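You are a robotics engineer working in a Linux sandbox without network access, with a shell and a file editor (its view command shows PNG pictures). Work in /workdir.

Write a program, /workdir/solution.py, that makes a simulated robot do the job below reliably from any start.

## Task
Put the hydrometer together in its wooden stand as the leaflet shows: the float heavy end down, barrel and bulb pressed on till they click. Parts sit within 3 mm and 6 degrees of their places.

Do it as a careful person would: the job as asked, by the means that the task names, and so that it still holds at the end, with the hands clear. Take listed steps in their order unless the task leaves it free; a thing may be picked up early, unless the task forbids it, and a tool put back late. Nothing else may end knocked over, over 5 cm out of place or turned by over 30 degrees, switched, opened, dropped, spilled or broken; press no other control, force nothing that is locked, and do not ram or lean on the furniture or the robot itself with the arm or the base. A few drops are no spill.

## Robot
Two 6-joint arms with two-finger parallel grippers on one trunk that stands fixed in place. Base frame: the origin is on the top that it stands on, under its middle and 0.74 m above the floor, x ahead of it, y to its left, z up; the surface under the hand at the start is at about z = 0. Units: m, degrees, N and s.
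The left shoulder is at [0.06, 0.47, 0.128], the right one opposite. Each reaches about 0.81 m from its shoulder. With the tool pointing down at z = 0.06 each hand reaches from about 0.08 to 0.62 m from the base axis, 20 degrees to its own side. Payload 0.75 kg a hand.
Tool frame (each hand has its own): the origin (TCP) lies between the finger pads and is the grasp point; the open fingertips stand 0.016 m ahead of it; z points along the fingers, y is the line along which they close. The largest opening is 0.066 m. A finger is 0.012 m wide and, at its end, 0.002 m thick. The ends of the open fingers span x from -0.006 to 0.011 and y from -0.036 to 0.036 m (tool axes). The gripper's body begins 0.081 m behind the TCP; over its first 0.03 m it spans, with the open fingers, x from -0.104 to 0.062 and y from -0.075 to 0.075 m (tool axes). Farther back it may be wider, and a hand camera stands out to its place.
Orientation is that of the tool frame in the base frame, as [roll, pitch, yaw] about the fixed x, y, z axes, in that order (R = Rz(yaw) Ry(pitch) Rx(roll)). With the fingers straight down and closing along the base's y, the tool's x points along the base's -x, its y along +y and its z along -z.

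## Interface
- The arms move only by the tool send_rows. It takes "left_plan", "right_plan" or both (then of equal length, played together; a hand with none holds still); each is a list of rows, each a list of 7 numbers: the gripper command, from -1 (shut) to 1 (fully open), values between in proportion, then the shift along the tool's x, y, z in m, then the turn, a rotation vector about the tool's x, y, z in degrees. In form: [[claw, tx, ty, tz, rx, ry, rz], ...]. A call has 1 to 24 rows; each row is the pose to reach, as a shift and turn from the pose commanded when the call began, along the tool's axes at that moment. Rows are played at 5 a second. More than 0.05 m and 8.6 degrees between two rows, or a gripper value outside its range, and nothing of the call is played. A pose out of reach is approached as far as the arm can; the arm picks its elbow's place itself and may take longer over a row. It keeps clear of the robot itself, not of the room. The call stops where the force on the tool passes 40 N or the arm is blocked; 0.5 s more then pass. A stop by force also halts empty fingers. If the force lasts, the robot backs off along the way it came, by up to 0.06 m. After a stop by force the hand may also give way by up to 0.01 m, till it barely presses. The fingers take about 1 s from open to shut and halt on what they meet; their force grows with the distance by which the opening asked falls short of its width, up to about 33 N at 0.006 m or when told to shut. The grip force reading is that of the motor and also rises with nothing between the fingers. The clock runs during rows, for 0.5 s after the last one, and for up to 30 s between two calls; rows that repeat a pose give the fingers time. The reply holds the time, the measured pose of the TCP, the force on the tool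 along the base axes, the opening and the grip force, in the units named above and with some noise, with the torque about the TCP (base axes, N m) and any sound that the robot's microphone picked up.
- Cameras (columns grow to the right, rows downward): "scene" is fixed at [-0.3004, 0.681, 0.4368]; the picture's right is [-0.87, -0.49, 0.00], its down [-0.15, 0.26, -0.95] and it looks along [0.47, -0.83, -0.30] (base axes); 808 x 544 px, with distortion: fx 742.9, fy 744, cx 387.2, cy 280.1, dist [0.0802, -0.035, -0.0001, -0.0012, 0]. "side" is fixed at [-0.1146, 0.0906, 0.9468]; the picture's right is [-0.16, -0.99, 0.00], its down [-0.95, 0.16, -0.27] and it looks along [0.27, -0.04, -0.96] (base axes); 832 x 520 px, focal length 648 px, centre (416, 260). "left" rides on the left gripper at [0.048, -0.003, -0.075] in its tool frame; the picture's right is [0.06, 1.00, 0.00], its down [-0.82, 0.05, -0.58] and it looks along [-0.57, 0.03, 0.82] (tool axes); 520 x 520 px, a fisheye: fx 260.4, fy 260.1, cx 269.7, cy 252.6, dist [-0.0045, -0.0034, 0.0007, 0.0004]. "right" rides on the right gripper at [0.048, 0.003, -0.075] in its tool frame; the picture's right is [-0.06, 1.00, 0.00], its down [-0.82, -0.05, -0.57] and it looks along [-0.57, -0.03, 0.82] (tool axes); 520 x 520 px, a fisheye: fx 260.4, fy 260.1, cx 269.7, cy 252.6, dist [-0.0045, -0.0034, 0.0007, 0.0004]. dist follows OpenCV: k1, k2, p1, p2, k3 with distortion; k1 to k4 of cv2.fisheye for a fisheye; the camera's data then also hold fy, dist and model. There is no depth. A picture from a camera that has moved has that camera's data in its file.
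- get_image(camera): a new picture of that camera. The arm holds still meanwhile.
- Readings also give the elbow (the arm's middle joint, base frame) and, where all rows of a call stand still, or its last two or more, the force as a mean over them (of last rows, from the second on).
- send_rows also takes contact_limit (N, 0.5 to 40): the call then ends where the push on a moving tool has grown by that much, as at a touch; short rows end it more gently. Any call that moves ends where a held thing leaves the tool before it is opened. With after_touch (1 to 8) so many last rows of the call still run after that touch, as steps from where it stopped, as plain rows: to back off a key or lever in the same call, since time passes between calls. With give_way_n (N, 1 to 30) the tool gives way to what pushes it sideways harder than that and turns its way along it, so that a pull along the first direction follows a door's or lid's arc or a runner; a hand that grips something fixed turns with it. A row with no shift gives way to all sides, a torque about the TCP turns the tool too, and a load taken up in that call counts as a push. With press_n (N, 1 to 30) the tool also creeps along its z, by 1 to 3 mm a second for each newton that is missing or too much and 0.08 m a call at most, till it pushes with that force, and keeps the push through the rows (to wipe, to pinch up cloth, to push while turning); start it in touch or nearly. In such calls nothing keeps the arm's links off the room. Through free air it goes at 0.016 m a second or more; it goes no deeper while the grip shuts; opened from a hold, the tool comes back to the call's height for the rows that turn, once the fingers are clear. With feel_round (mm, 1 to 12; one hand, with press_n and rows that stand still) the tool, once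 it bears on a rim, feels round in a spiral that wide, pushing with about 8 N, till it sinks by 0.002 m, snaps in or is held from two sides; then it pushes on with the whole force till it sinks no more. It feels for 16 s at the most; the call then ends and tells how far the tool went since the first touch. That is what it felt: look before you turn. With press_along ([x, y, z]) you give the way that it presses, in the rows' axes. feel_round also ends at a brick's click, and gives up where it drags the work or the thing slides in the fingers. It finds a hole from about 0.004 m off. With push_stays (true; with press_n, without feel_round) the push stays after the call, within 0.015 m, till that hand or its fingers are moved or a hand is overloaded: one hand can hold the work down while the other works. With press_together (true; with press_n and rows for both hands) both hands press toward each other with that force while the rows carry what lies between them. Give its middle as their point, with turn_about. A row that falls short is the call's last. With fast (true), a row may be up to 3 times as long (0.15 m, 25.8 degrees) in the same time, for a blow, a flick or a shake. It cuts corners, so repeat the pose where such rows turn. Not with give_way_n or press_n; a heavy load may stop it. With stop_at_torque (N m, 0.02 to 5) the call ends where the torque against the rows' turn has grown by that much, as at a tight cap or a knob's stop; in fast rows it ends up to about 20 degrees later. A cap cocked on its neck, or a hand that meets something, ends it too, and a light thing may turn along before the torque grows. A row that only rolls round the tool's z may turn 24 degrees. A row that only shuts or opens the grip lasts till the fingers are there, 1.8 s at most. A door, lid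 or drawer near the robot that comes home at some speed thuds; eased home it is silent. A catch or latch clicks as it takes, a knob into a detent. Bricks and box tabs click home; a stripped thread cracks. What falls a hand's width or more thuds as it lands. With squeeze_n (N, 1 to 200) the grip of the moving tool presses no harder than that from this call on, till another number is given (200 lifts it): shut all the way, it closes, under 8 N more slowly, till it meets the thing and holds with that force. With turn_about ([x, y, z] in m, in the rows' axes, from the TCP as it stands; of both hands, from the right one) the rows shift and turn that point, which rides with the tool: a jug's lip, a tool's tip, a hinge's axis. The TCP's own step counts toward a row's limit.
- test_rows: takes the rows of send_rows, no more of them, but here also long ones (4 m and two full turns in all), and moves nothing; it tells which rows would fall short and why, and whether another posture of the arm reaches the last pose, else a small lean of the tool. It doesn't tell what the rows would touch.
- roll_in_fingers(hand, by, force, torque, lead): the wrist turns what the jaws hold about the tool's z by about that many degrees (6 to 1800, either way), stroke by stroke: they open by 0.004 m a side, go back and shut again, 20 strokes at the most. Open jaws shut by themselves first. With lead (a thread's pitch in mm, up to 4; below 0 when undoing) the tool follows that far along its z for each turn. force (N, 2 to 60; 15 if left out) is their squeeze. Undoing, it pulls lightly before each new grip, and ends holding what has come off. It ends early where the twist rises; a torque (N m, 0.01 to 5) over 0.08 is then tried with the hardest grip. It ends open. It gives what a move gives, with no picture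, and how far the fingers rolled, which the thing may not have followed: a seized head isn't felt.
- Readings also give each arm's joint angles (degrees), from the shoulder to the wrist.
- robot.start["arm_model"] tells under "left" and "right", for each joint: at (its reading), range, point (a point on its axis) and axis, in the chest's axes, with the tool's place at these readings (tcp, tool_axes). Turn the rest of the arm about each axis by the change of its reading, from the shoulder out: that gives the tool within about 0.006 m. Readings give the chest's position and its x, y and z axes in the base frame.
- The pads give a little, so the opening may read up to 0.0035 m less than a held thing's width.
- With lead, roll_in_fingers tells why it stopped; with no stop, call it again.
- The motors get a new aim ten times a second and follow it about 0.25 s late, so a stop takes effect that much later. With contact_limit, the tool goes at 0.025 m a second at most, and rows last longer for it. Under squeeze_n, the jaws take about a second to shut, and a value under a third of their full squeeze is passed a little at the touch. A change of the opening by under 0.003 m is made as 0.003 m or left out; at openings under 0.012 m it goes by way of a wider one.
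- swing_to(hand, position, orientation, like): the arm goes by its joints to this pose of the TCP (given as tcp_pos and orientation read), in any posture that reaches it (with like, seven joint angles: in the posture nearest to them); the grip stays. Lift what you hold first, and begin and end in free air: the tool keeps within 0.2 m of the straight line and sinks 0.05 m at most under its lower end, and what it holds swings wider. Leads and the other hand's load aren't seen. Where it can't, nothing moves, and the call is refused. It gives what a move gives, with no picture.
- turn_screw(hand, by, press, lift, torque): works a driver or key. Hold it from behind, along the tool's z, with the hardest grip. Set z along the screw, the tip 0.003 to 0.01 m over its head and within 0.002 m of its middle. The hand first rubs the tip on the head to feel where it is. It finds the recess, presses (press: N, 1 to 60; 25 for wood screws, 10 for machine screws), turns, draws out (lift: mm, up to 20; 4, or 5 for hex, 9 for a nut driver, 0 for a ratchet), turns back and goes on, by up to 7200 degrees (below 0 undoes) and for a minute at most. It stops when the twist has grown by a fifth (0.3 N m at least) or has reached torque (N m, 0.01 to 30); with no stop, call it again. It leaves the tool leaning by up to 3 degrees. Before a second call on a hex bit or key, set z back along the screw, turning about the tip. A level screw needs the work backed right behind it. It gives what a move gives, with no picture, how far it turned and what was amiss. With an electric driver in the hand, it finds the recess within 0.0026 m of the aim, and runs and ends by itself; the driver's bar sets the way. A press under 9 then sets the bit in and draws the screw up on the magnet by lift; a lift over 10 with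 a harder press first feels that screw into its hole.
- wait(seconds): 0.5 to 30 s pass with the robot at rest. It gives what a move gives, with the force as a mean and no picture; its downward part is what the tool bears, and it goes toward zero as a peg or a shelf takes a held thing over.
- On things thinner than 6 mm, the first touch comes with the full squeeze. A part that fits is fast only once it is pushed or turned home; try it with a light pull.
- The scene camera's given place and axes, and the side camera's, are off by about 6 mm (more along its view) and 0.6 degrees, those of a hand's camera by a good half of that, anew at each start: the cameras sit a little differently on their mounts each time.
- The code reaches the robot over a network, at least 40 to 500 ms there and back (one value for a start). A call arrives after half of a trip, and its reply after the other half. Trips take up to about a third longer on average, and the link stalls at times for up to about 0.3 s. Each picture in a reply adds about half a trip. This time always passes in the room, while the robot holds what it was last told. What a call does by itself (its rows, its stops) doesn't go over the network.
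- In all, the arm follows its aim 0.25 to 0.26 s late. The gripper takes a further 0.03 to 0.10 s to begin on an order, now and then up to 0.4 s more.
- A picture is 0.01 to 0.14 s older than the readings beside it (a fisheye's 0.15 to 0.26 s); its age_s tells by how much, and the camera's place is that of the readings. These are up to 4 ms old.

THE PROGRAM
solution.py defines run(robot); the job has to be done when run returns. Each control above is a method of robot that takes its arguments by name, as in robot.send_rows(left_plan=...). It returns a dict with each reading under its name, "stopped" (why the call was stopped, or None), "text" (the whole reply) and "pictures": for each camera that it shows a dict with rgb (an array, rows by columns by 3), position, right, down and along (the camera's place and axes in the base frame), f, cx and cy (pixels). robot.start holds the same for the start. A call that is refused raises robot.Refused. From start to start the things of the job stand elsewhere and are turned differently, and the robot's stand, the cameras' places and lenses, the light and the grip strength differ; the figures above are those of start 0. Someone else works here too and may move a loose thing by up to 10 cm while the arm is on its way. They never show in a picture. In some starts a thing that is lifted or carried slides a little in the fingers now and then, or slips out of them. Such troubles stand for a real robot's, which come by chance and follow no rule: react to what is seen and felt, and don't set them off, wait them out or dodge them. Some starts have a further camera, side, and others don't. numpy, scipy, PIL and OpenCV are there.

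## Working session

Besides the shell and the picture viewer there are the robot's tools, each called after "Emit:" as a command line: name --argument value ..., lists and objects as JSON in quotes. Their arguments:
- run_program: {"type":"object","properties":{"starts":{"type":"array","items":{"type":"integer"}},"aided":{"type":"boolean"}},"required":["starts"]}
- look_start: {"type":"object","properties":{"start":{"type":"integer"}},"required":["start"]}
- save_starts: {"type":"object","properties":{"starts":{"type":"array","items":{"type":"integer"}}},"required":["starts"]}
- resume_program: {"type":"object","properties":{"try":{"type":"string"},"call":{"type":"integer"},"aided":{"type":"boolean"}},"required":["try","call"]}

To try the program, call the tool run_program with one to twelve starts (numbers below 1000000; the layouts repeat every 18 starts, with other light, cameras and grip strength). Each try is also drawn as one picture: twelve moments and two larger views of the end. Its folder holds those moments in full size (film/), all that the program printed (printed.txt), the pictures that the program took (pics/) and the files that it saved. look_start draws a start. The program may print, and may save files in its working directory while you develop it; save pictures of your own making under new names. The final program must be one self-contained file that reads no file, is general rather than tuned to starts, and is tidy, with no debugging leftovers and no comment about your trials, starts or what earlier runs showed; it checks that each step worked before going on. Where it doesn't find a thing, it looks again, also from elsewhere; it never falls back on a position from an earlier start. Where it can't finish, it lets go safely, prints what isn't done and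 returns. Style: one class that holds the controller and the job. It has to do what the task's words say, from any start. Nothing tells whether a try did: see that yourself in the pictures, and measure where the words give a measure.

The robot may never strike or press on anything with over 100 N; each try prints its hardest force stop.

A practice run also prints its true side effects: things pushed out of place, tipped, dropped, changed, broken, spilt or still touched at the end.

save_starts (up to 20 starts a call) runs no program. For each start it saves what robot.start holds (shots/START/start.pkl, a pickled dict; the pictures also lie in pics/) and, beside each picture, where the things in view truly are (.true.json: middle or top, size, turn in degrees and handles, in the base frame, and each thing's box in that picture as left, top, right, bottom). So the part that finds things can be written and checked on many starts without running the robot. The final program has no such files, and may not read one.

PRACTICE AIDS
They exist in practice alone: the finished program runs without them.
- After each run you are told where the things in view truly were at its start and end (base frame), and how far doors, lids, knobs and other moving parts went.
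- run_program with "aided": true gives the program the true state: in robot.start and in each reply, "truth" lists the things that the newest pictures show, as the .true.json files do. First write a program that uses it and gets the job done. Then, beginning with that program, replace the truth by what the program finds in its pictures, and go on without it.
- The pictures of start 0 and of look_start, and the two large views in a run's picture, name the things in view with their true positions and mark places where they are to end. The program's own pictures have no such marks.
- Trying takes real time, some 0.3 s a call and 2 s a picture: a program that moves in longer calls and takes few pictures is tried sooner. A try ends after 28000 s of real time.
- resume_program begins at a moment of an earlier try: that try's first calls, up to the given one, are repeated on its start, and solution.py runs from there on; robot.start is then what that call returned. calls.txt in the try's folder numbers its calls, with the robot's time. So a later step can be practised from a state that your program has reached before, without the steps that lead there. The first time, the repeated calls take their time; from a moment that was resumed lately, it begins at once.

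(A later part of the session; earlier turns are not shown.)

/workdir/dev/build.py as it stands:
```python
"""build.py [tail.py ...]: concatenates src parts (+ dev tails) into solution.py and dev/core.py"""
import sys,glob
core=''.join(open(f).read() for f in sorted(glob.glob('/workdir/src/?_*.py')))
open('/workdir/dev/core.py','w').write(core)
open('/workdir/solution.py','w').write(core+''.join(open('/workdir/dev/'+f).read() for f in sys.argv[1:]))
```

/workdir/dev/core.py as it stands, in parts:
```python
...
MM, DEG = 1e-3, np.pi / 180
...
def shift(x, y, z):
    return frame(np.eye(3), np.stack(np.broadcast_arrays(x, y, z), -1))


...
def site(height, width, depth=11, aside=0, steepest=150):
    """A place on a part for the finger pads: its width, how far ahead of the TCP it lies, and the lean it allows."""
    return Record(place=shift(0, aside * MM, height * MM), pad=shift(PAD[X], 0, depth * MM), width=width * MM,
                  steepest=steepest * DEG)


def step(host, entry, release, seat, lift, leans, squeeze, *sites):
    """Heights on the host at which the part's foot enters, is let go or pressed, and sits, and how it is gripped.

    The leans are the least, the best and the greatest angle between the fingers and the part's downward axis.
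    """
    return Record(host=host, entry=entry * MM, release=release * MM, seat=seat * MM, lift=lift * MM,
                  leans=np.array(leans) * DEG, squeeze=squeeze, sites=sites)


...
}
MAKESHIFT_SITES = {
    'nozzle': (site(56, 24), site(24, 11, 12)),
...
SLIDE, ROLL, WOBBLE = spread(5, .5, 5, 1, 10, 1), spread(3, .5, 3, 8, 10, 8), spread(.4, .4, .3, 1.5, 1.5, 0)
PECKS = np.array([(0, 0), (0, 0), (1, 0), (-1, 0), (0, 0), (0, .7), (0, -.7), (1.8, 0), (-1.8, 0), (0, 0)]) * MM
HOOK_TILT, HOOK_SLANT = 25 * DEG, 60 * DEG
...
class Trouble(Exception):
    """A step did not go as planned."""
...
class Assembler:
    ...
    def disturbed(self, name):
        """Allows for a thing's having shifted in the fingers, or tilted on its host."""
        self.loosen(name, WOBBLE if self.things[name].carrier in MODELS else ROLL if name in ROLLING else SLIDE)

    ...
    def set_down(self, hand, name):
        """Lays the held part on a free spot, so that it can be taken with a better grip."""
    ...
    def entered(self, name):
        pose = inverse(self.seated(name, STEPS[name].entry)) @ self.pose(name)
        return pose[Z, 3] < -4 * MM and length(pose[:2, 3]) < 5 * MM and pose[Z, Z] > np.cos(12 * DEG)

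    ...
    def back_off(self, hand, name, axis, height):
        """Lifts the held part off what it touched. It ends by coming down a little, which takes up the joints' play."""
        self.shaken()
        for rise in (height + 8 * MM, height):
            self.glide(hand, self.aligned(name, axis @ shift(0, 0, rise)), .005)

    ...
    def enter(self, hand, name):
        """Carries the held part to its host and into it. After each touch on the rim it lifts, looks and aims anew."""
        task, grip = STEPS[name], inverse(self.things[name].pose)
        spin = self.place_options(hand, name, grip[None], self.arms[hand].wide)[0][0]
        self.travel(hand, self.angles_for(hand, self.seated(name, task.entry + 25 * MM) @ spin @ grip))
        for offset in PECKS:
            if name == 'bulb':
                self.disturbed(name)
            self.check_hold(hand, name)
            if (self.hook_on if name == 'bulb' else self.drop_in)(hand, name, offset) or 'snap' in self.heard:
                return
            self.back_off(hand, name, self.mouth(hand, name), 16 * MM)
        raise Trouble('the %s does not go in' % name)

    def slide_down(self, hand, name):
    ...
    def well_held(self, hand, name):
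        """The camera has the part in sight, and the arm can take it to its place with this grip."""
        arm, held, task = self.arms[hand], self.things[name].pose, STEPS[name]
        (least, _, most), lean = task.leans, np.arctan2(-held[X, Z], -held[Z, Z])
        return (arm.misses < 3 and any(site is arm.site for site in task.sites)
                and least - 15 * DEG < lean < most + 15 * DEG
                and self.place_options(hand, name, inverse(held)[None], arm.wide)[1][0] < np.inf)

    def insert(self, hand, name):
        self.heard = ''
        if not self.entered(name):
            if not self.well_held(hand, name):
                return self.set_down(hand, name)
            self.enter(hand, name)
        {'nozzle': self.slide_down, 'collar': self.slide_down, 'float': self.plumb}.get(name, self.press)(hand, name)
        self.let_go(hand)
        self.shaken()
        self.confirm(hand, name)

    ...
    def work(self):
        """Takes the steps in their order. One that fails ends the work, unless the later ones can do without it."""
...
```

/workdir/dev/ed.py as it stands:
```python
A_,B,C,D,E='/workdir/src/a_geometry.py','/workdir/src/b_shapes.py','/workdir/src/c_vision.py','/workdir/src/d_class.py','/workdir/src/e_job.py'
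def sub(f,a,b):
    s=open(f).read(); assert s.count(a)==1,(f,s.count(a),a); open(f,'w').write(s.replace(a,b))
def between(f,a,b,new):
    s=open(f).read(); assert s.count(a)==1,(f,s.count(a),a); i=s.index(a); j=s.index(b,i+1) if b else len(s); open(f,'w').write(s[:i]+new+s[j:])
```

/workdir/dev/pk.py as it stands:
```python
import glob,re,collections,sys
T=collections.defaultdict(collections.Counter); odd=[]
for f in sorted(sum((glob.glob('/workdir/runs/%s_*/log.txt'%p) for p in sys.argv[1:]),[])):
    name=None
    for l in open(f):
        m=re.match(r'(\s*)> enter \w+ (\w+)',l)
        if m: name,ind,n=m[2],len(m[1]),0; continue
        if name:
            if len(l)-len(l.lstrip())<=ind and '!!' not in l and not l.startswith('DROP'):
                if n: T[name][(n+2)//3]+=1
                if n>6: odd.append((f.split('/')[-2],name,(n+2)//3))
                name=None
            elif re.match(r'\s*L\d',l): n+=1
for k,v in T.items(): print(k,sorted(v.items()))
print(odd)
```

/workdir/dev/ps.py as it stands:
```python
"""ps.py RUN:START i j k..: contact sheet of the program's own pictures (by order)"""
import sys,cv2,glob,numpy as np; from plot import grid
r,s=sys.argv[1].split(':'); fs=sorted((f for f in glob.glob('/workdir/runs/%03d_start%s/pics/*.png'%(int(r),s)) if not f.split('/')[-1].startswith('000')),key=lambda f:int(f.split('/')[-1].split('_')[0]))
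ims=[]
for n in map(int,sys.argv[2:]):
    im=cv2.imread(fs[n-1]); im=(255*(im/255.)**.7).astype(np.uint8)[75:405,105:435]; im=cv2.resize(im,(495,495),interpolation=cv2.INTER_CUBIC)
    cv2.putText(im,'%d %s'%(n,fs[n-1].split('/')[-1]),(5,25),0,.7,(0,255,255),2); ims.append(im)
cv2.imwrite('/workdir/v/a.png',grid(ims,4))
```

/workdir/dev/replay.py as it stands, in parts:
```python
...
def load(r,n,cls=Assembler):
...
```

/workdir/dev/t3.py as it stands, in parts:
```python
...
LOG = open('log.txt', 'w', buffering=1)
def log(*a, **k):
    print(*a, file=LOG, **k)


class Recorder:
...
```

```bash
cd /workdir/dev; python - <<'EOF'
from ed import *
between(B, "def step(host, entry", "MAKESHIFT_SITES", '''def step(host, entry, release, seat, play, lift, leans, squeeze, *sites):
    """Heights on the host at which the part's foot enters, is let go or pressed, and sits, and how it is gripped.

    The play is the sideways room that the foot has as it enters. The leans are the least, the best and the greatest
    angle between the fingers and the part's downward axis.
    """
    return Record(host=host, entry=entry * MM, release=release * MM, seat=seat * MM, play=play * MM, lift=lift * MM,
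                  leans=np.array(leans) * DEG, squeeze=squeeze, sites=sites)


STEPS = {
    'nozzle': step('stand', 45, 13, 10, 3, 30, (0, 25, 100), 8, site(43, 32, 10), site(43, 32, 13)),
    'barrel': step('nozzle', 59, 57, 47, 1.5, 55, (0, 20, 100), 200, site(129, 22.6)),
    'collar': step('barrel', 135, 62, 0, 2, 30, (0, 30, 100), 3, site(9, 42), site(11, 42)),
    'float': step('barrel', 135, 59, 12, 2, 45, (0, 25, 100), 15, site(88, 6, 10), site(88, 6, 13)),
    'bulb': step('barrel', 135, 130, 120, 1, 35, (25, 45, 125), 200, site(46, 50, 8), site(46, 50, 12)),
}
''')
sub(B, "(-1.8, 0), (0, 0)]) * MM", "(-1.8, 0), (0, 0)])")
sub(E, '''        for offset in PECKS:
            if name == 'bulb':
                self.disturbed(name)
''', '''        for touches, offset in enumerate(PECKS * task.play):
            if touches or name == 'bulb':
                self.disturbed(name)
''')
sub(E, '''or 'snap' in self.heard:
                return
            self.back_off(hand, name, self.mouth(hand, name), 16 * MM)
        raise Trouble('the %s does not go in' % name)
''', '''or 'snap' in self.heard:
                return True
            self.back_off(hand, name, self.mouth(hand, name), 16 * MM)
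        return False
''')
sub(E, '''        self.heard = ''
        if not self.entered(name):
            if not self.well_held(hand, name):
                return self.set_down(hand, name)
            self.enter(hand, name)
''', '''        """Puts the held part in its place, or down for a new grip if it does not go in with this one."""
        self.heard = ''
        if not (self.entered(name) or self.well_held(hand, name) and self.enter(hand, name)):
            return self.set_down(hand, name)
''')
EOF
awk 'length>120' ../src/*.py; cat > t16.py <<'EOF'


class Biased(Debug):
    """Aims beside the mouth: a little (pecks must find it) or, in the first round, far (needs a new grip)."""
    def mouth(self, hand, name):
        return super().mouth(hand, name) @ shift(self.bias.get(name, 0) * MM, 0, 0)

    def enter(self, hand, name):
        try:
            return super().enter(hand, name)
        finally:
            self.bias.pop(name, None)


def run(robot):
    R = Recorder(robot); A = Biased(R); t = time.process_time()
    import os; s = int(os.getcwd().split('start')[-1])
    A.bias = [dict(nozzle=5, barrel=-3, collar=4, float=-4), dict(nozzle=-5, barrel=3, collar=-4, float=4),
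              dict(nozzle=12), dict(barrel=7), dict(bulb=-7), dict(nozzle=-7, float=9)][s % 6]
    print(A.bias)
    try:
        A.work()
    except Exception:
        traceback.print_exc(); traceback.print_exc(file=LOG)
    log('END calls', R.calls, 'time', R.time, 'looks', A.count, 'cpu %.0f' % (time.process_time() - t), A.done)
EOF
python build.py t3.py t16.py
```

```text
(no output)
```

Emit:
run_program --starts '[247,248,249,250,251,252]' --aided true

```text
start 247: the program ran to its end; ended at 546 s after 363 calls; force stops 0; side effects: none; picture: runs/060_start247/film.png
truly, at the start (base frame, m): rubber nozzle middle [0.205, 0.164, 0.03], turned -171.0 degrees; yellow collar middle [0.264, -0.206, 0.013], turned -37.0 degrees; striped float middle [0.218, -0.151, 0.056], turned -90.0 degrees; clear barrel middle [0.062, 0.277, 0.076], turned -58.0 degrees; red rubber bulb middle [0.116, -0.174, 0.023], turned -126.0 degrees; leaflet middle [0.444, 0.143, 0.133], turned -107.0 degrees; long drying rack middle [0.218, -0.236, 0.02], turned -90.0 degrees; drying rack middle [0.086, 0.239, 0.025], turned -58.0 degrees
truly, at the end (base frame, m): rubber nozzle middle [0.18, 0.02, 0.04], turned -147.0 degrees; yellow collar middle [0.18, 0.019, 0.064], turned -88.0 degrees; striped float middle [0.179, 0.02, 0.117], turned -84.0 degrees; clear barrel middle [0.179, 0.02, 0.125], turned 56.0 degrees; red rubber bulb middle [0.179, 0.02, 0.213], turned -76.0 degrees; long drying rack middle [0.218, -0.236, 0.02], turned -89.0 degrees; leaflet middle [0.444, 0.143, 0.133], turned -107.0 degrees; drying rack middle [0.086, 0.239, 0.025], turned -58.0 degrees
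{'nozzle': -5, 'barrel': 3, 'collar': -4, 'float': 4}
The hydrometer is assembled.

start 248: the program ran to its end; ended at 743 s after 530 calls; force stops 0; side effects: none; picture: runs/060_start248/film.png
truly, at the start (base frame, m): rubber nozzle middle [0.092, 0.082, 0.03], turned 123.0 degrees; yellow collar middle [0.142, -0.331, 0.007], turned -76.0 degrees; striped float middle [0.254, -0.173, 0.056], turned -93.0 degrees; clear barrel middle [0.199, 0.314, 0.076], turned -75.0 degrees; red rubber bulb middle [0.103, -0.096, 0.023], turned -168.0 degrees; leaflet middle [0.442, 0.051, 0.133], turned -98.0 degrees; long drying rack middle [0.25, -0.258, 0.02], turned -93.0 degrees; drying rack middle [0.21, 0.271, 0.025], turned -75.0 degrees
truly, at the end (base frame, m): rubber nozzle middle [0.181, 0.02, 0.04], turned 144.0 degrees; yellow collar middle [0.181, 0.019, 0.064], turned -150.0 degrees; striped float middle [0.18, 0.021, 0.117], turned -61.0 degrees; clear barrel middle [0.18, 0.02, 0.125], turned 0.0 degrees; red rubber bulb middle [0.18, 0.02, 0.213], turned -84.0 degrees; drying rack middle [0.21, 0.271, 0.025], turned -75.0 degrees; long drying rack middle [0.249, -0.258, 0.02], turned -93.0 degrees; leaflet middle [0.442, 0.051, 0.133], turned -98.0 degrees
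{'nozzle': 12}
The hydrometer is assembled.

start 249: the program ran to its end; ended at 866 s after 497 calls; force stops 0; side effects: none; picture: runs/060_start249/film.png
truly, at the start (base frame, m): rubber nozzle middle [0.061, -0.075, 0.03], turned -43.0 degrees; yellow collar middle [0.254, -0.187, 0.007], turned -48.0 degrees; striped float middle [0.16, -0.135, 0.056], turned -90.0 degrees; clear barrel middle [0.184, 0.319, 0.076], turned -121.0 degrees; red rubber bulb middle [0.009, -0.22, 0.023], turned 126.0 degrees; leaflet middle [0.441, -0.073, 0.133], turned -101.0 degrees; long drying rack middle [0.16, -0.22, 0.02], turned -90.0 degrees; drying rack middle [0.161, 0.28, 0.025], turned -121.0 degrees
truly, at the end (base frame, m): rubber nozzle middle [0.181, 0.02, 0.04], turned -102.0 degrees; yellow collar middle [0.181, 0.021, 0.064], turned 150.0 degrees; striped float middle [0.18, 0.02, 0.117], turned -111.0 degrees; clear barrel middle [0.181, 0.02, 0.125], turned -49.0 degrees; red rubber bulb middle [0.181, 0.02, 0.213], turned 17.0 degrees; drying rack middle [0.161, 0.28, 0.025], turned -121.0 degrees; long drying rack middle [0.16, -0.22, 0.02], turned -90.0 degrees; leaflet middle [0.441, -0.073, 0.133], turned -101.0 degrees
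{'barrel': 7}
The hydrometer is assembled.

start 250: the program ran to its end; ended at 838 s after 588 calls; force stops 0; side effects: none; picture: runs/060_start250/film.png
truly, at the start (base frame, m): rubber nozzle middle [0.12, 0.237, 0.03], turned 112.0 degrees; yellow collar middle [0.277, -0.358, 0.014], turned -124.0 degrees; striped float middle [0.287, -0.241, 0.056], turned -116.0 degrees; clear barrel middle [0.207, 0.167, 0.076], turned -91.0 degrees; red rubber bulb middle [0.052, -0.189, 0.023], turned 43.0 degrees; leaflet middle [0.483, 0.004, 0.133], turned -80.0 degrees; drying rack middle [0.205, 0.122, 0.025], turned -91.0 degrees; long drying rack middle [0.249, -0.317, 0.02], turned -116.0 degrees
truly, at the end (base frame, m): rubber nozzle middle [0.18, -0.08, 0.04], turned 120.0 degrees; yellow collar middle [0.181, -0.08, 0.064], turned 34.0 degrees; striped float middle [0.18, -0.08, 0.117], turned 65.0 degrees; clear barrel middle [0.18, -0.08, 0.125], turned -104.0 degrees; red rubber bulb middle [0.18, -0.08, 0.213], turned -43.0 degrees; long drying rack middle [0.277, -0.366, 0.02], turned -134.0 degrees; drying rack middle [0.205, 0.122, 0.025], turned -91.0 degrees
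{'bulb': -7}
The hydrometer is assembled.

start 251: the program ran to its end; ended at 700 s after 494 calls; force stops 0; side effects: none; picture: runs/060_start251/film.png
truly, at the start (base frame, m): rubber nozzle middle [0.225, 0.146, 0.03], turned 129.0 degrees; yellow collar middle [-0.002, -0.168, 0.007], turned 160.0 degrees; striped float middle [0.178, -0.165, 0.056], turned -77.0 degrees; clear barrel middle [0.031, 0.274, 0.076], turned -58.0 degrees; red rubber bulb middle [0.104, 0.002, 0.023], turned 136.0 degrees; leaflet middle [0.455, 0.089, 0.133], turned -70.0 degrees; long drying rack middle [0.197, -0.248, 0.02], turned -77.0 degrees; drying rack middle [0.055, 0.236, 0.025], turned -58.0 degrees
truly, at the end (base frame, m): rubber nozzle middle [0.181, 0.02, 0.04], turned 122.0 degrees; yellow collar middle [0.181, 0.02, 0.064], turned 90.0 degrees; striped float middle [0.18, 0.021, 0.117], turned -104.0 degrees; clear barrel middle [0.181, 0.02, 0.125], turned 63.0 degrees; red rubber bulb middle [0.181, 0.02, 0.213], turned -106.0 degrees; long drying rack middle [0.197, -0.248, 0.02], turned -77.0 degrees; leaflet middle [0.455, 0.089, 0.133], turned -70.0 degrees; drying rack middle [0.055, 0.236, 0.025], turned -58.0 degrees
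{'nozzle': -7, 'float': 9}
The hydrometer is assembled.

start 252: the program ran to its end; ended at 666 s after 479 calls; force stops 0; side effects: none; picture: runs/060_start252/film.png
truly, at the start (base frame, m): rubber nozzle middle [0.102, 0.014, 0.03], turned 128.0 degrees; yellow collar middle [0.047, -0.171, 0.007], turned 114.0 degrees; striped float middle [0.16, -0.135, 0.056], turned -90.0 degrees; clear barrel middle [0.23, 0.239, 0.076], turned -126.0 degrees; red rubber bulb middle [0.261, -0.094, 0.023], turned 74.0 degrees; leaflet middle [0.456, -0.037, 0.133], turned -103.0 degrees; drying rack middle [0.203, 0.203, 0.025], turned -126.0 degrees; long drying rack middle [0.16, -0.22, 0.02], turned -90.0 degrees
truly, at the end (base frame, m): rubber nozzle middle [0.18, 0.02, 0.04], turned -164.0 degrees; yellow collar middle [0.18, 0.02, 0.064], turned 89.0 degrees; striped float middle [0.18, 0.02, 0.117], turned -116.0 degrees; clear barrel middle [0.18, 0.02, 0.125], turned -38.0 degrees; red rubber bulb middle [0.18, 0.02, 0.213], turned -10.0 degrees; drying rack middle [0.203, 0.203, 0.025], turned -126.0 degrees; long drying rack middle [0.16, -0.22, 0.02], turned -90.0 degrees
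{'nozzle': 5, 'barrel': -3, 'collar': 4, 'float': -4}
The hydrometer is assembled.
```

```bash
cd /workdir/dev; python pk.py '060'; python - <<'EOF'
import pickle,glob,numpy as np
from core import *
last=None
for f in sorted(glob.glob('/workdir/runs/060_start250/look*.pkl'),key=lambda f:int(f.split('look')[-1][:-4])):
    t=pickle.load(open(f,'rb'))['truth']; r=t.get('long drying rack')
    if r:
        now=(tuple(r['centre']),r['yaw'])
        if last is None or np.abs(np.subtract(now[0],last[0])).max()>.002: print(f[-10:],now, t.get('striped float',{}).get('centre'), t.get('yellow collar',{}).get('centre'))
        last=now
EOF
grep -E "^> |> find|> set_down|TROUBLE|!!|grip " ../runs/060_start250/log.txt | cut -c1-120
```

```text
nozzle [(1, 4), (3, 1), (4, 1), (10, 1)]
barrel [(1, 3), (3, 1), (4, 2), (10, 1)]
collar [(1, 5), (2, 1)]
float [(1, 4), (3, 1), (4, 1)]
bulb [(1, 5), (4, 1), (10, 1)]
[('060_start247', 'barrel', 4), ('060_start248', 'nozzle', 10), ('060_start249', 'barrel', 10), ('060_start250', 'bulb', 10), ('060_start251', 'nozzle', 3), ('060_start251', 'barrel', 4), ('060_start251', 'float', 4), ('060_start252', 'nozzle', 4), ('060_start252', 'barrel', 3), ('060_start252', 'float', 3), ('060_start252', 'bulb', 4)]
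look01.pkl ((0.249, -0.317, 0.02), -116.0) [0.287, -0.241, 0.056] [0.277, -0.358, 0.014]
look26.pkl ((0.276, -0.369, 0.02), -135.0) [0.335, -0.311, 0.056] [0.29, -0.415, 0.015]
look32.pkl ((0.277, -0.366, 0.02), -134.0) [0.337, -0.303, 0.056] [0.18, -0.079, 0.223]
> survey  c0 t0
  > find barrel c19 t45
  > find collar c24 t59
  > find float c30 t76
> pick nozzle c32 t79
  grip nozzle () left c0.7 site 43/0 lean 35 az -132 open 52 at [131.6 235.8   0.2]
> insert left nozzle c48 t109
> pick barrel c76 t143
  grip barrel () right c1.3 site 129/0 lean 35 az 103 open 43 at [216.9 168.1   8.8]
> insert right barrel c93 t173
  !! call 116 t 200.0 None [('heard', 'snap')]
> pick collar c120 t205
  grip collar () right c2.3 site 11/0 lean 30 az -93 open 62 at [ 285.6 -357.4    5.2]
  > find collar c124 t214
  grip collar () right c1.0 site 9/0 lean 30 az -42 open 62 at [ 299.5 -415.3    6.3]
> insert right collar c141 t252
> square_collar  c178 t297
> pick float c202 t341
  grip float () right c2.6 site 88/0 lean 85 az 125 open 26 at [ 312.2 -258.2    6.1]
  > find float c205 t349
  grip float () right c0.2 site 88/0 lean 25 az -84 open 26 at [ 344.4 -305.4    0.1]
  grip float () right c0.2 site 88/0 lean 25 az -107 open 26 at [ 347.  -305.9    6.4]
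> insert right float c224 t386
> pick bulb c265 t436
  grip bulb () right c5.2 site 46/0 lean 110 az -158 open 66 at [  89.6 -166.    16.2]
> insert right bulb c280 t460
  > set_down right bulb c519 t729
    grip bulb () right c2.4 site 46/0 lean 55 az -60 open 66 at [329.6 -93.9  15.5]
> pick bulb c531 t750
  grip bulb () right c2.4 site 46/0 lean 55 az -60 open 66 at [330.9 -92.8  16.5]
> insert right bulb c544 t768
  !! call 573 t 806.0 None [('heard', 'snap')]
> straighten  c577 t811
> retire left c585 t829
> retire right c587 t837
```

```bash
cd /workdir && python dev/build.py && awk 'length>120' solution.py | wc -l && wc -l solution.py && cp solution.py backups/solution_pre061.py && diff solution.py backups/solution_run055.py
```

```text
0
1667 solution.py
325c325
< def step(host, entry, release, seat, play, lift, leans, squeeze, *sites):
---
> def step(host, entry, release, seat, lift, leans, squeeze, *sites):
328,329c328
<     The play is the sideways room that the foot has as it enters. The leans are the least, the best and the greatest
<     angle between the fingers and the part's downward axis.
---
>     The leans are the least, the best and the greatest angle between the fingers and the part's downward axis.
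331c330
<     return Record(host=host, entry=entry * MM, release=release * MM, seat=seat * MM, play=play * MM, lift=lift * MM,
---
>     return Record(host=host, entry=entry * MM, release=release * MM, seat=seat * MM, lift=lift * MM,
336,340c335,339
<     'nozzle': step('stand', 45, 13, 10, 3, 30, (0, 25, 100), 8, site(43, 32, 10), site(43, 32, 13)),
<     'barrel': step('nozzle', 59, 57, 47, 1.5, 55, (0, 20, 100), 200, site(129, 22.6)),
<     'collar': step('barrel', 135, 62, 0, 2, 30, (0, 30, 100), 3, site(9, 42), site(11, 42)),
<     'float': step('barrel', 135, 59, 12, 2, 45, (0, 25, 100), 15, site(88, 6, 10), site(88, 6, 13)),
<     'bulb': step('barrel', 135, 130, 120, 1, 35, (25, 45, 125), 200, site(46, 50, 8), site(46, 50, 12)),
---
>     'nozzle': step('stand', 45, 13, 10, 30, (0, 25, 100), 8, site(43, 32, 10), site(43, 32, 13)),
>     'barrel': step('nozzle', 59, 57, 47, 55, (0, 20, 100), 200, site(129, 22.6)),
>     'collar': step('barrel', 135, 62, 0, 30, (0, 30, 100), 3, site(9, 42), site(11, 42)),
>     'float': step('barrel', 135, 59, 12, 45, (0, 25, 100), 15, site(88, 6, 10), site(88, 6, 13)),
>     'bulb': step('barrel', 135, 130, 120, 35, (25, 45, 125), 200, site(46, 50, 8), site(46, 50, 12)),
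354c353
< PECKS = np.array([(0, 0), (0, 0), (1, 0), (-1, 0), (0, 0), (0, .7), (0, -.7), (1.8, 0), (-1.8, 0), (0, 0)])
---
> PECKS = np.array([(0, 0), (0, 0), (1, 0), (-1, 0), (0, 0), (0, .7), (0, -.7), (1.8, 0), (-1.8, 0), (0, 0)]) * MM
1429,1430c1428,1429
<         for touches, offset in enumerate(PECKS * task.play):
<             if touches or name == 'bulb':
---
>         for offset in PECKS:
>             if name == 'bulb':
1434c1433
<                 return True
---
>                 return
1436c1435
<         return False
---
>         raise Trouble('the %s does not go in' % name)
1498d1496
<         """Puts the held part in its place, or down for a new grip if it does not go in with this one."""
1500,1501c1498,1501
<         if not (self.entered(name) or self.well_held(hand, name) and self.enter(hand, name)):
<             return self.set_down(hand, name)
---
>         if not self.entered(name):
>             if not self.well_held(hand, name):
>                 return self.set_down(hand, name)
>             self.enter(hand, name)
```

Emit:
run_program --starts '[253,254,255,256,257,258,259,260,261,262,263,264]' --aided false

```text
start 253: the program ran to its end; ended at 498 s after 295 calls; force stops 0; side effects: none; picture: runs/061_start253/film.png
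truly, at the start (base frame, m): rubber nozzle middle [0.25, -0.071, 0.03], turned -109.0 degrees; yellow collar middle [0.152, -0.044, 0.013], turned 2.0 degrees; striped float middle [0.16, -0.135, 0.056], turned -90.0 degrees; clear barrel middle [0.186, 0.289, 0.076], turned -88.0 degrees; red rubber bulb middle [0.042, -0.167, 0.023], turned -165.0 degrees; leaflet middle [0.468, -0.068, 0.133], turned -87.0 degrees; drying rack middle [0.187, 0.244, 0.025], turned -88.0 degrees; long drying rack middle [0.16, -0.22, 0.02], turned -90.0 degrees
truly, at the end (base frame, m): rubber nozzle middle [0.18, 0.02, 0.04], turned -69.0 degrees; yellow collar middle [0.18, 0.02, 0.064], turned -29.0 degrees; striped float middle [0.179, 0.019, 0.117], turned -107.0 degrees; clear barrel middle [0.18, 0.02, 0.125], turned -78.0 degrees; red rubber bulb middle [0.18, 0.02, 0.213], turned 22.0 degrees; drying rack middle [0.187, 0.244, 0.025], turned -88.0 degrees; long drying rack middle [0.16, -0.221, 0.02], turned -90.0 degrees; leaflet middle [0.468, -0.068, 0.133], turned -87.0 degrees
The hydrometer is assembled.

start 254: the program ran to its end; ended at 541 s after 314 calls; force stops 0; side effects: none; picture: runs/061_start254/film.png
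truly, at the start (base frame, m): rubber nozzle middle [0.217, 0.019, 0.03], turned 17.0 degrees; yellow collar middle [0.115, 0.038, 0.015], turned -49.0 degrees; striped float middle [0.119, 0.158, 0.056], turned 122.0 degrees; clear barrel middle [0.037, -0.259, 0.076], turned 101.0 degrees; red rubber bulb middle [0.273, 0.152, 0.023], turned 13.0 degrees; long drying rack middle [0.075, 0.231, 0.02], turned 122.0 degrees; drying rack middle [0.028, -0.215, 0.025], turned 101.0 degrees
truly, at the end (base frame, m): rubber nozzle middle [0.12, -0.02, 0.04], turned 28.0 degrees; yellow collar middle [0.12, -0.019, 0.064], turned -30.0 degrees; striped float middle [0.12, -0.019, 0.117], turned 123.0 degrees; clear barrel middle [0.12, -0.02, 0.125], turned 30.0 degrees; red rubber bulb middle [0.121, -0.02, 0.213], turned 4.0 degrees; long drying rack middle [0.074, 0.231, 0.02], turned 122.0 degrees
The hydrometer is assembled.

start 255: the program ran to its end; ended at 522 s after 302 calls; force stops 0; side effects: none; picture: runs/061_start255/film.png
truly, at the start (base frame, m): rubber nozzle middle [0.251, -0.324, 0.03], turned -127.0 degrees; yellow collar middle [0.219, 0.345, 0.013], turned -135.0 degrees; striped float middle [0.169, 0.139, 0.056], turned 70.0 degrees; clear barrel middle [0.189, -0.225, 0.076], turned 121.0 degrees; red rubber bulb middle [0.041, 0.13, 0.023], turned 11.0 degrees; long drying rack middle [0.198, 0.219, 0.02], turned 70.0 degrees; drying rack middle [0.166, -0.186, 0.025], turned 121.0 degrees
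truly, at the end (base frame, m): rubber nozzle middle [0.12, -0.019, 0.04], turned -119.0 degrees; yellow collar middle [0.121, -0.02, 0.064], turned -30.0 degrees; striped float middle [0.12, -0.019, 0.117], turned 83.0 degrees; clear barrel middle [0.12, -0.019, 0.125], turned 110.0 degrees; red rubber bulb middle [0.12, -0.019, 0.213], turned 69.0 degrees; long drying rack middle [0.198, 0.219, 0.02], turned 70.0 degrees; drying rack middle [0.166, -0.186, 0.025], turned 121.0 degrees
The hydrometer is assembled.

start 256: the program ran to its end; ended at 511 s after 309 calls; force stops 0; side effects: none; picture: runs/061_start256/film.png
truly, at the start (base frame, m): rubber nozzle middle [0.152, 0.068, 0.038], turned -90.0 degrees; yellow collar middle [0.093, -0.289, 0.007], turned -43.0 degrees; striped float middle [0.232, -0.133, 0.056], turned -96.0 degrees; clear barrel middle [0.13, 0.236, 0.076], turned -107.0 degrees; red rubber bulb middle [0.045, -0.118, 0.023], turned 155.0 degrees; leaflet middle [0.485, 0.054, 0.133], turned -91.0 degrees; long drying rack middle [0.223, -0.217, 0.02], turned -96.0 degrees; drying rack middle [0.117, 0.193, 0.025], turned -107.0 degrees
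truly, at the end (base frame, m): rubber nozzle middle [0.18, 0.02, 0.04], turned -105.0 degrees; yellow collar middle [0.181, 0.02, 0.064], turned -150.0 degrees; striped float middle [0.181, 0.02, 0.117], turned -102.0 degrees; clear barrel middle [0.18, 0.02, 0.125], turned -102.0 degrees; red rubber bulb middle [0.18, 0.02, 0.213], turned -30.0 degrees; long drying rack middle [0.223, -0.217, 0.02], turned -96.0 degrees; drying rack middle [0.117, 0.193, 0.025], turned -107.0 degrees
The hydrometer is assembled.

start 257: the program ran to its end; ended at 503 s after 296 calls; force stops 0; side effects: none; picture: runs/061_start257/film.png
truly, at the start (base frame, m): rubber nozzle middle [0.098, 0.117, 0.03], turned 85.0 degrees; yellow collar middle [0.068, -0.188, 0.007], turned 35.0 degrees; striped float middle [0.187, -0.188, 0.056], turned -62.0 degrees; clear barrel middle [0.041, 0.287, 0.076], turned -60.0 degrees; red rubber bulb middle [0.318, -0.125, 0.023], turned 136.0 degrees; leaflet middle [0.489, -0.06, 0.133], turned -83.0 degrees; long drying rack middle [0.228, -0.263, 0.02], turned -62.0 degrees; drying rack middle [0.063, 0.248, 0.025], turned -60.0 degrees
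truly, at the end (base frame, m): rubber nozzle middle [0.18, 0.02, 0.04], turned 144.0 degrees; yellow collar middle [0.18, 0.021, 0.064], turned -30.0 degrees; striped float middle [0.18, 0.021, 0.117], turned -58.0 degrees; clear barrel middle [0.18, 0.02, 0.125], turned 41.0 degrees; red rubber bulb middle [0.18, 0.02, 0.213], turned -112.0 degrees; long drying rack middle [0.227, -0.263, 0.02], turned -61.0 degrees; drying rack middle [0.063, 0.248, 0.025], turned -60.0 degrees
The hydrometer is assembled.

start 258: the program ran to its end; ended at 444 s after 286 calls; force stops 0; side effects: none; picture: runs/061_start258/film.png
truly, at the start (base frame, m): rubber nozzle middle [0.221, 0.086, 0.03], turned 79.0 degrees; yellow collar middle [0.035, -0.123, 0.007], turned 165.0 degrees; striped float middle [0.172, -0.224, 0.056], turned -75.0 degrees; clear barrel middle [0.085, 0.261, 0.076], turned -90.0 degrees; red rubber bulb middle [0.062, -0.234, 0.023], turned 111.0 degrees; long drying rack middle [0.194, -0.306, 0.02], turned -75.0 degrees; leaflet middle [0.426, -0.051, 0.133], turned -100.0 degrees
truly, at the end (base frame, m): rubber nozzle middle [0.129, -0.03, 0.04], turned 70.0 degrees; yellow collar middle [0.128, -0.03, 0.064], turned 91.0 degrees; striped float middle [0.129, -0.03, 0.117], turned -87.0 degrees; clear barrel middle [0.129, -0.03, 0.125], turned -57.0 degrees; red rubber bulb middle [0.129, -0.031, 0.213], turned -29.0 degrees; long drying rack middle [0.194, -0.306, 0.02], turned -74.0 degrees; drying rack middle [0.085, 0.216, 0.025], turned -90.0 degrees; leaflet middle [0.426, -0.051, 0.133], turned -100.0 degrees
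The hydrometer is assembled.

start 259: the program ran to its end; ended at 467 s after 301 calls; force stops 0; side effects: none; picture: runs/061_start259/film.png
truly, at the start (base frame, m): rubber nozzle middle [0.217, 0.096, 0.03], turned 165.0 degrees; yellow collar middle [0.173, -0.067, 0.011], turned -23.0 degrees; striped float middle [0.054, 0.103, 0.056], turned 100.0 degrees; clear barrel middle [0.07, -0.275, 0.076], turned 108.0 degrees; red rubber bulb middle [0.222, 0.307, 0.023], turned 58.0 degrees; drying rack middle [0.056, -0.232, 0.025], turned 108.0 degrees; long drying rack middle [0.038, 0.186, 0.02], turned 100.0 degrees
truly, at the end (base frame, m): rubber nozzle middle [0.12, -0.02, 0.04], turned 174.0 degrees; yellow collar middle [0.12, -0.019, 0.064], turned -28.0 degrees; striped float middle [0.121, -0.019, 0.117], turned 101.0 degrees; clear barrel middle [0.12, -0.02, 0.125], turned 55.0 degrees; red rubber bulb middle [0.12, -0.021, 0.213], turned -25.0 degrees; drying rack middle [0.055, -0.233, 0.025], turned 107.0 degrees
Trouble: the collar has moved
The hydrometer is assembled.

start 260: the program ran to its end; ended at 425 s after 278 calls; force stops 0; side effects: none; picture: runs/061_start260/film.png
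truly, at the start (base frame, m): rubber nozzle middle [0.203, -0.013, 0.03], turned -77.0 degrees; yellow collar middle [0.284, 0.174, 0.007], turned -35.0 degrees; striped float middle [0.14, 0.135, 0.056], turned 90.0 degrees; clear barrel middle [0.013, -0.252, 0.076], turned 70.0 degrees; red rubber bulb middle [0.028, 0.249, 0.023], turned -54.0 degrees; long drying rack middle [0.14, 0.22, 0.02], turned 90.0 degrees
truly, at the end (base frame, m): rubber nozzle middle [0.12, -0.02, 0.04], turned -80.0 degrees; yellow collar middle [0.119, -0.02, 0.064], turned 31.0 degrees; striped float middle [0.12, -0.019, 0.117], turned 82.0 degrees; clear barrel middle [0.12, -0.02, 0.125], turned -24.0 degrees; red rubber bulb middle [0.121, -0.02, 0.213], turned 14.0 degrees; long drying rack middle [0.14, 0.221, 0.02], turned 90.0 degrees
The hydrometer is assembled.

start 261: the program ran to its end; ended at 664 s after 322 calls; force stops 0; side effects: none; picture: runs/061_start261/film.png
truly, at the start (base frame, m): rubber nozzle middle [0.094, -0.006, 0.03], turned 114.0 degrees; yellow collar middle [0.258, -0.086, 0.007], turned 165.0 degrees; striped float middle [0.128, -0.109, 0.056], turned -98.0 degrees; clear barrel middle [0.146, 0.241, 0.076], turned -115.0 degrees; red rubber bulb middle [0.232, -0.3, 0.023], turned -174.0 degrees; leaflet middle [0.445, 0.012, 0.133], turned -100.0 degrees; drying rack middle [0.127, 0.2, 0.025], turned -115.0 degrees; long drying rack middle [0.116, -0.193, 0.02], turned -98.0 degrees
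truly, at the end (base frame, m): rubber nozzle middle [0.18, 0.02, 0.04], turned 170.0 degrees; yellow collar middle [0.18, 0.021, 0.064], turned 91.0 degrees; striped float middle [0.18, 0.02, 0.117], turned -131.0 degrees; clear barrel middle [0.18, 0.02, 0.125], turned -19.0 degrees; red rubber bulb middle [0.18, 0.02, 0.213], turned -16.0 degrees; drying rack middle [0.127, 0.2, 0.025], turned -115.0 degrees; long drying rack middle [0.116, -0.193, 0.02], turned -98.0 degrees
The hydrometer is assembled.

start 262: the program ran to its end; ended at 587 s after 308 calls; force stops 0; side effects: none; picture: runs/061_start262/film.png
truly, at the start (base frame, m): rubber nozzle middle [0.054, 0.311, 0.03], turned 105.0 degrees; yellow collar middle [0.242, -0.167, 0.007], turned -96.0 degrees; striped float middle [0.16, -0.135, 0.056], turned -90.0 degrees; clear barrel middle [0.089, 0.207, 0.076], turned -98.0 degrees; red rubber bulb middle [0.037, -0.125, 0.023], turned -17.0 degrees; leaflet middle [0.403, 0.046, 0.133], turned -96.0 degrees; long drying rack middle [0.16, -0.22, 0.02], turned -90.0 degrees; drying rack middle [0.083, 0.163, 0.025], turned -98.0 degrees
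truly, at the end (base frame, m): rubber nozzle middle [0.18, 0.019, 0.04], turned -162.0 degrees; yellow collar middle [0.179, 0.019, 0.064], turned 30.0 degrees; striped float middle [0.179, 0.02, 0.117], turned -104.0 degrees; clear barrel middle [0.18, 0.019, 0.125], turned -22.0 degrees; red rubber bulb middle [0.18, 0.019, 0.213], turned -84.0 degrees; long drying rack middle [0.16, -0.221, 0.02], turned -90.0 degrees; leaflet middle [0.403, 0.046, 0.133], turned -96.0 degrees
The hydrometer is assembled.

start 263: the program ran to its end; ended at 509 s after 314 calls; force stops 0; side effects: none; picture: runs/061_start263/film.png
truly, at the start (base frame, m): rubber nozzle middle [0.098, 0.093, 0.03], turned 42.0 degrees; yellow collar middle [0.262, -0.138, 0.007], turned -43.0 degrees; striped float middle [0.16, -0.135, 0.056], turned -90.0 degrees; clear barrel middle [0.117, 0.313, 0.076], turned -72.0 degrees; red rubber bulb middle [0.032, -0.191, 0.023], turned -67.0 degrees; leaflet middle [0.458, -0.068, 0.133], turned -98.0 degrees; long drying rack middle [0.16, -0.22, 0.02], turned -90.0 degrees; drying rack middle [0.132, 0.27, 0.025], turned -72.0 degrees
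truly, at the end (base frame, m): rubber nozzle middle [0.18, 0.02, 0.04], turned 117.0 degrees; yellow collar middle [0.18, 0.02, 0.064], turned -30.0 degrees; striped float middle [0.179, 0.019, 0.117], turned -113.0 degrees; clear barrel middle [0.18, 0.02, 0.125], turned 24.0 degrees; red rubber bulb middle [0.18, 0.02, 0.213], turned -97.0 degrees; drying rack middle [0.132, 0.27, 0.025], turned -72.0 degrees; long drying rack middle [0.16, -0.221, 0.02], turned -90.0 degrees; leaflet middle [0.458, -0.068, 0.133], turned -98.0 degrees
The hydrometer is assembled.

start 264: the program ran to its end; ended at 568 s after 299 calls; force stops 0; side effects: none; picture: runs/061_start264/film.png
truly, at the start (base frame, m): rubber nozzle middle [0.037, 0.312, 0.03], turned 84.0 degrees; yellow collar middle [0.189, -0.043, 0.015], turned 82.0 degrees; striped float middle [0.137, -0.16, 0.056], turned -121.0 degrees; clear barrel middle [0.278, 0.293, 0.076], turned -86.0 degrees; red rubber bulb middle [0.278, -0.17, 0.023], turned 3.0 degrees; leaflet middle [0.476, 0.082, 0.133], turned -100.0 degrees; drying rack middle [0.282, 0.248, 0.025], turned -86.0 degrees; long drying rack middle [0.094, -0.233, 0.02], turned -121.0 degrees
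truly, at the end (base frame, m): rubber nozzle middle [0.18, 0.02, 0.04], turned -172.0 degrees; yellow collar middle [0.179, 0.02, 0.064], turned 31.0 degrees; striped float middle [0.18, 0.02, 0.117], turned -141.0 degrees; clear barrel middle [0.18, 0.02, 0.125], turned -50.0 degrees; red rubber bulb middle [0.18, 0.02, 0.213], turned -78.0 degrees; drying rack middle [0.282, 0.248, 0.025], turned -86.0 degrees; long drying rack middle [0.094, -0.234, 0.02], turned -121.0 degrees; leaflet middle [0.476, 0.082, 0.133], turned -100.0 degrees
The hydrometer is assembled.
```

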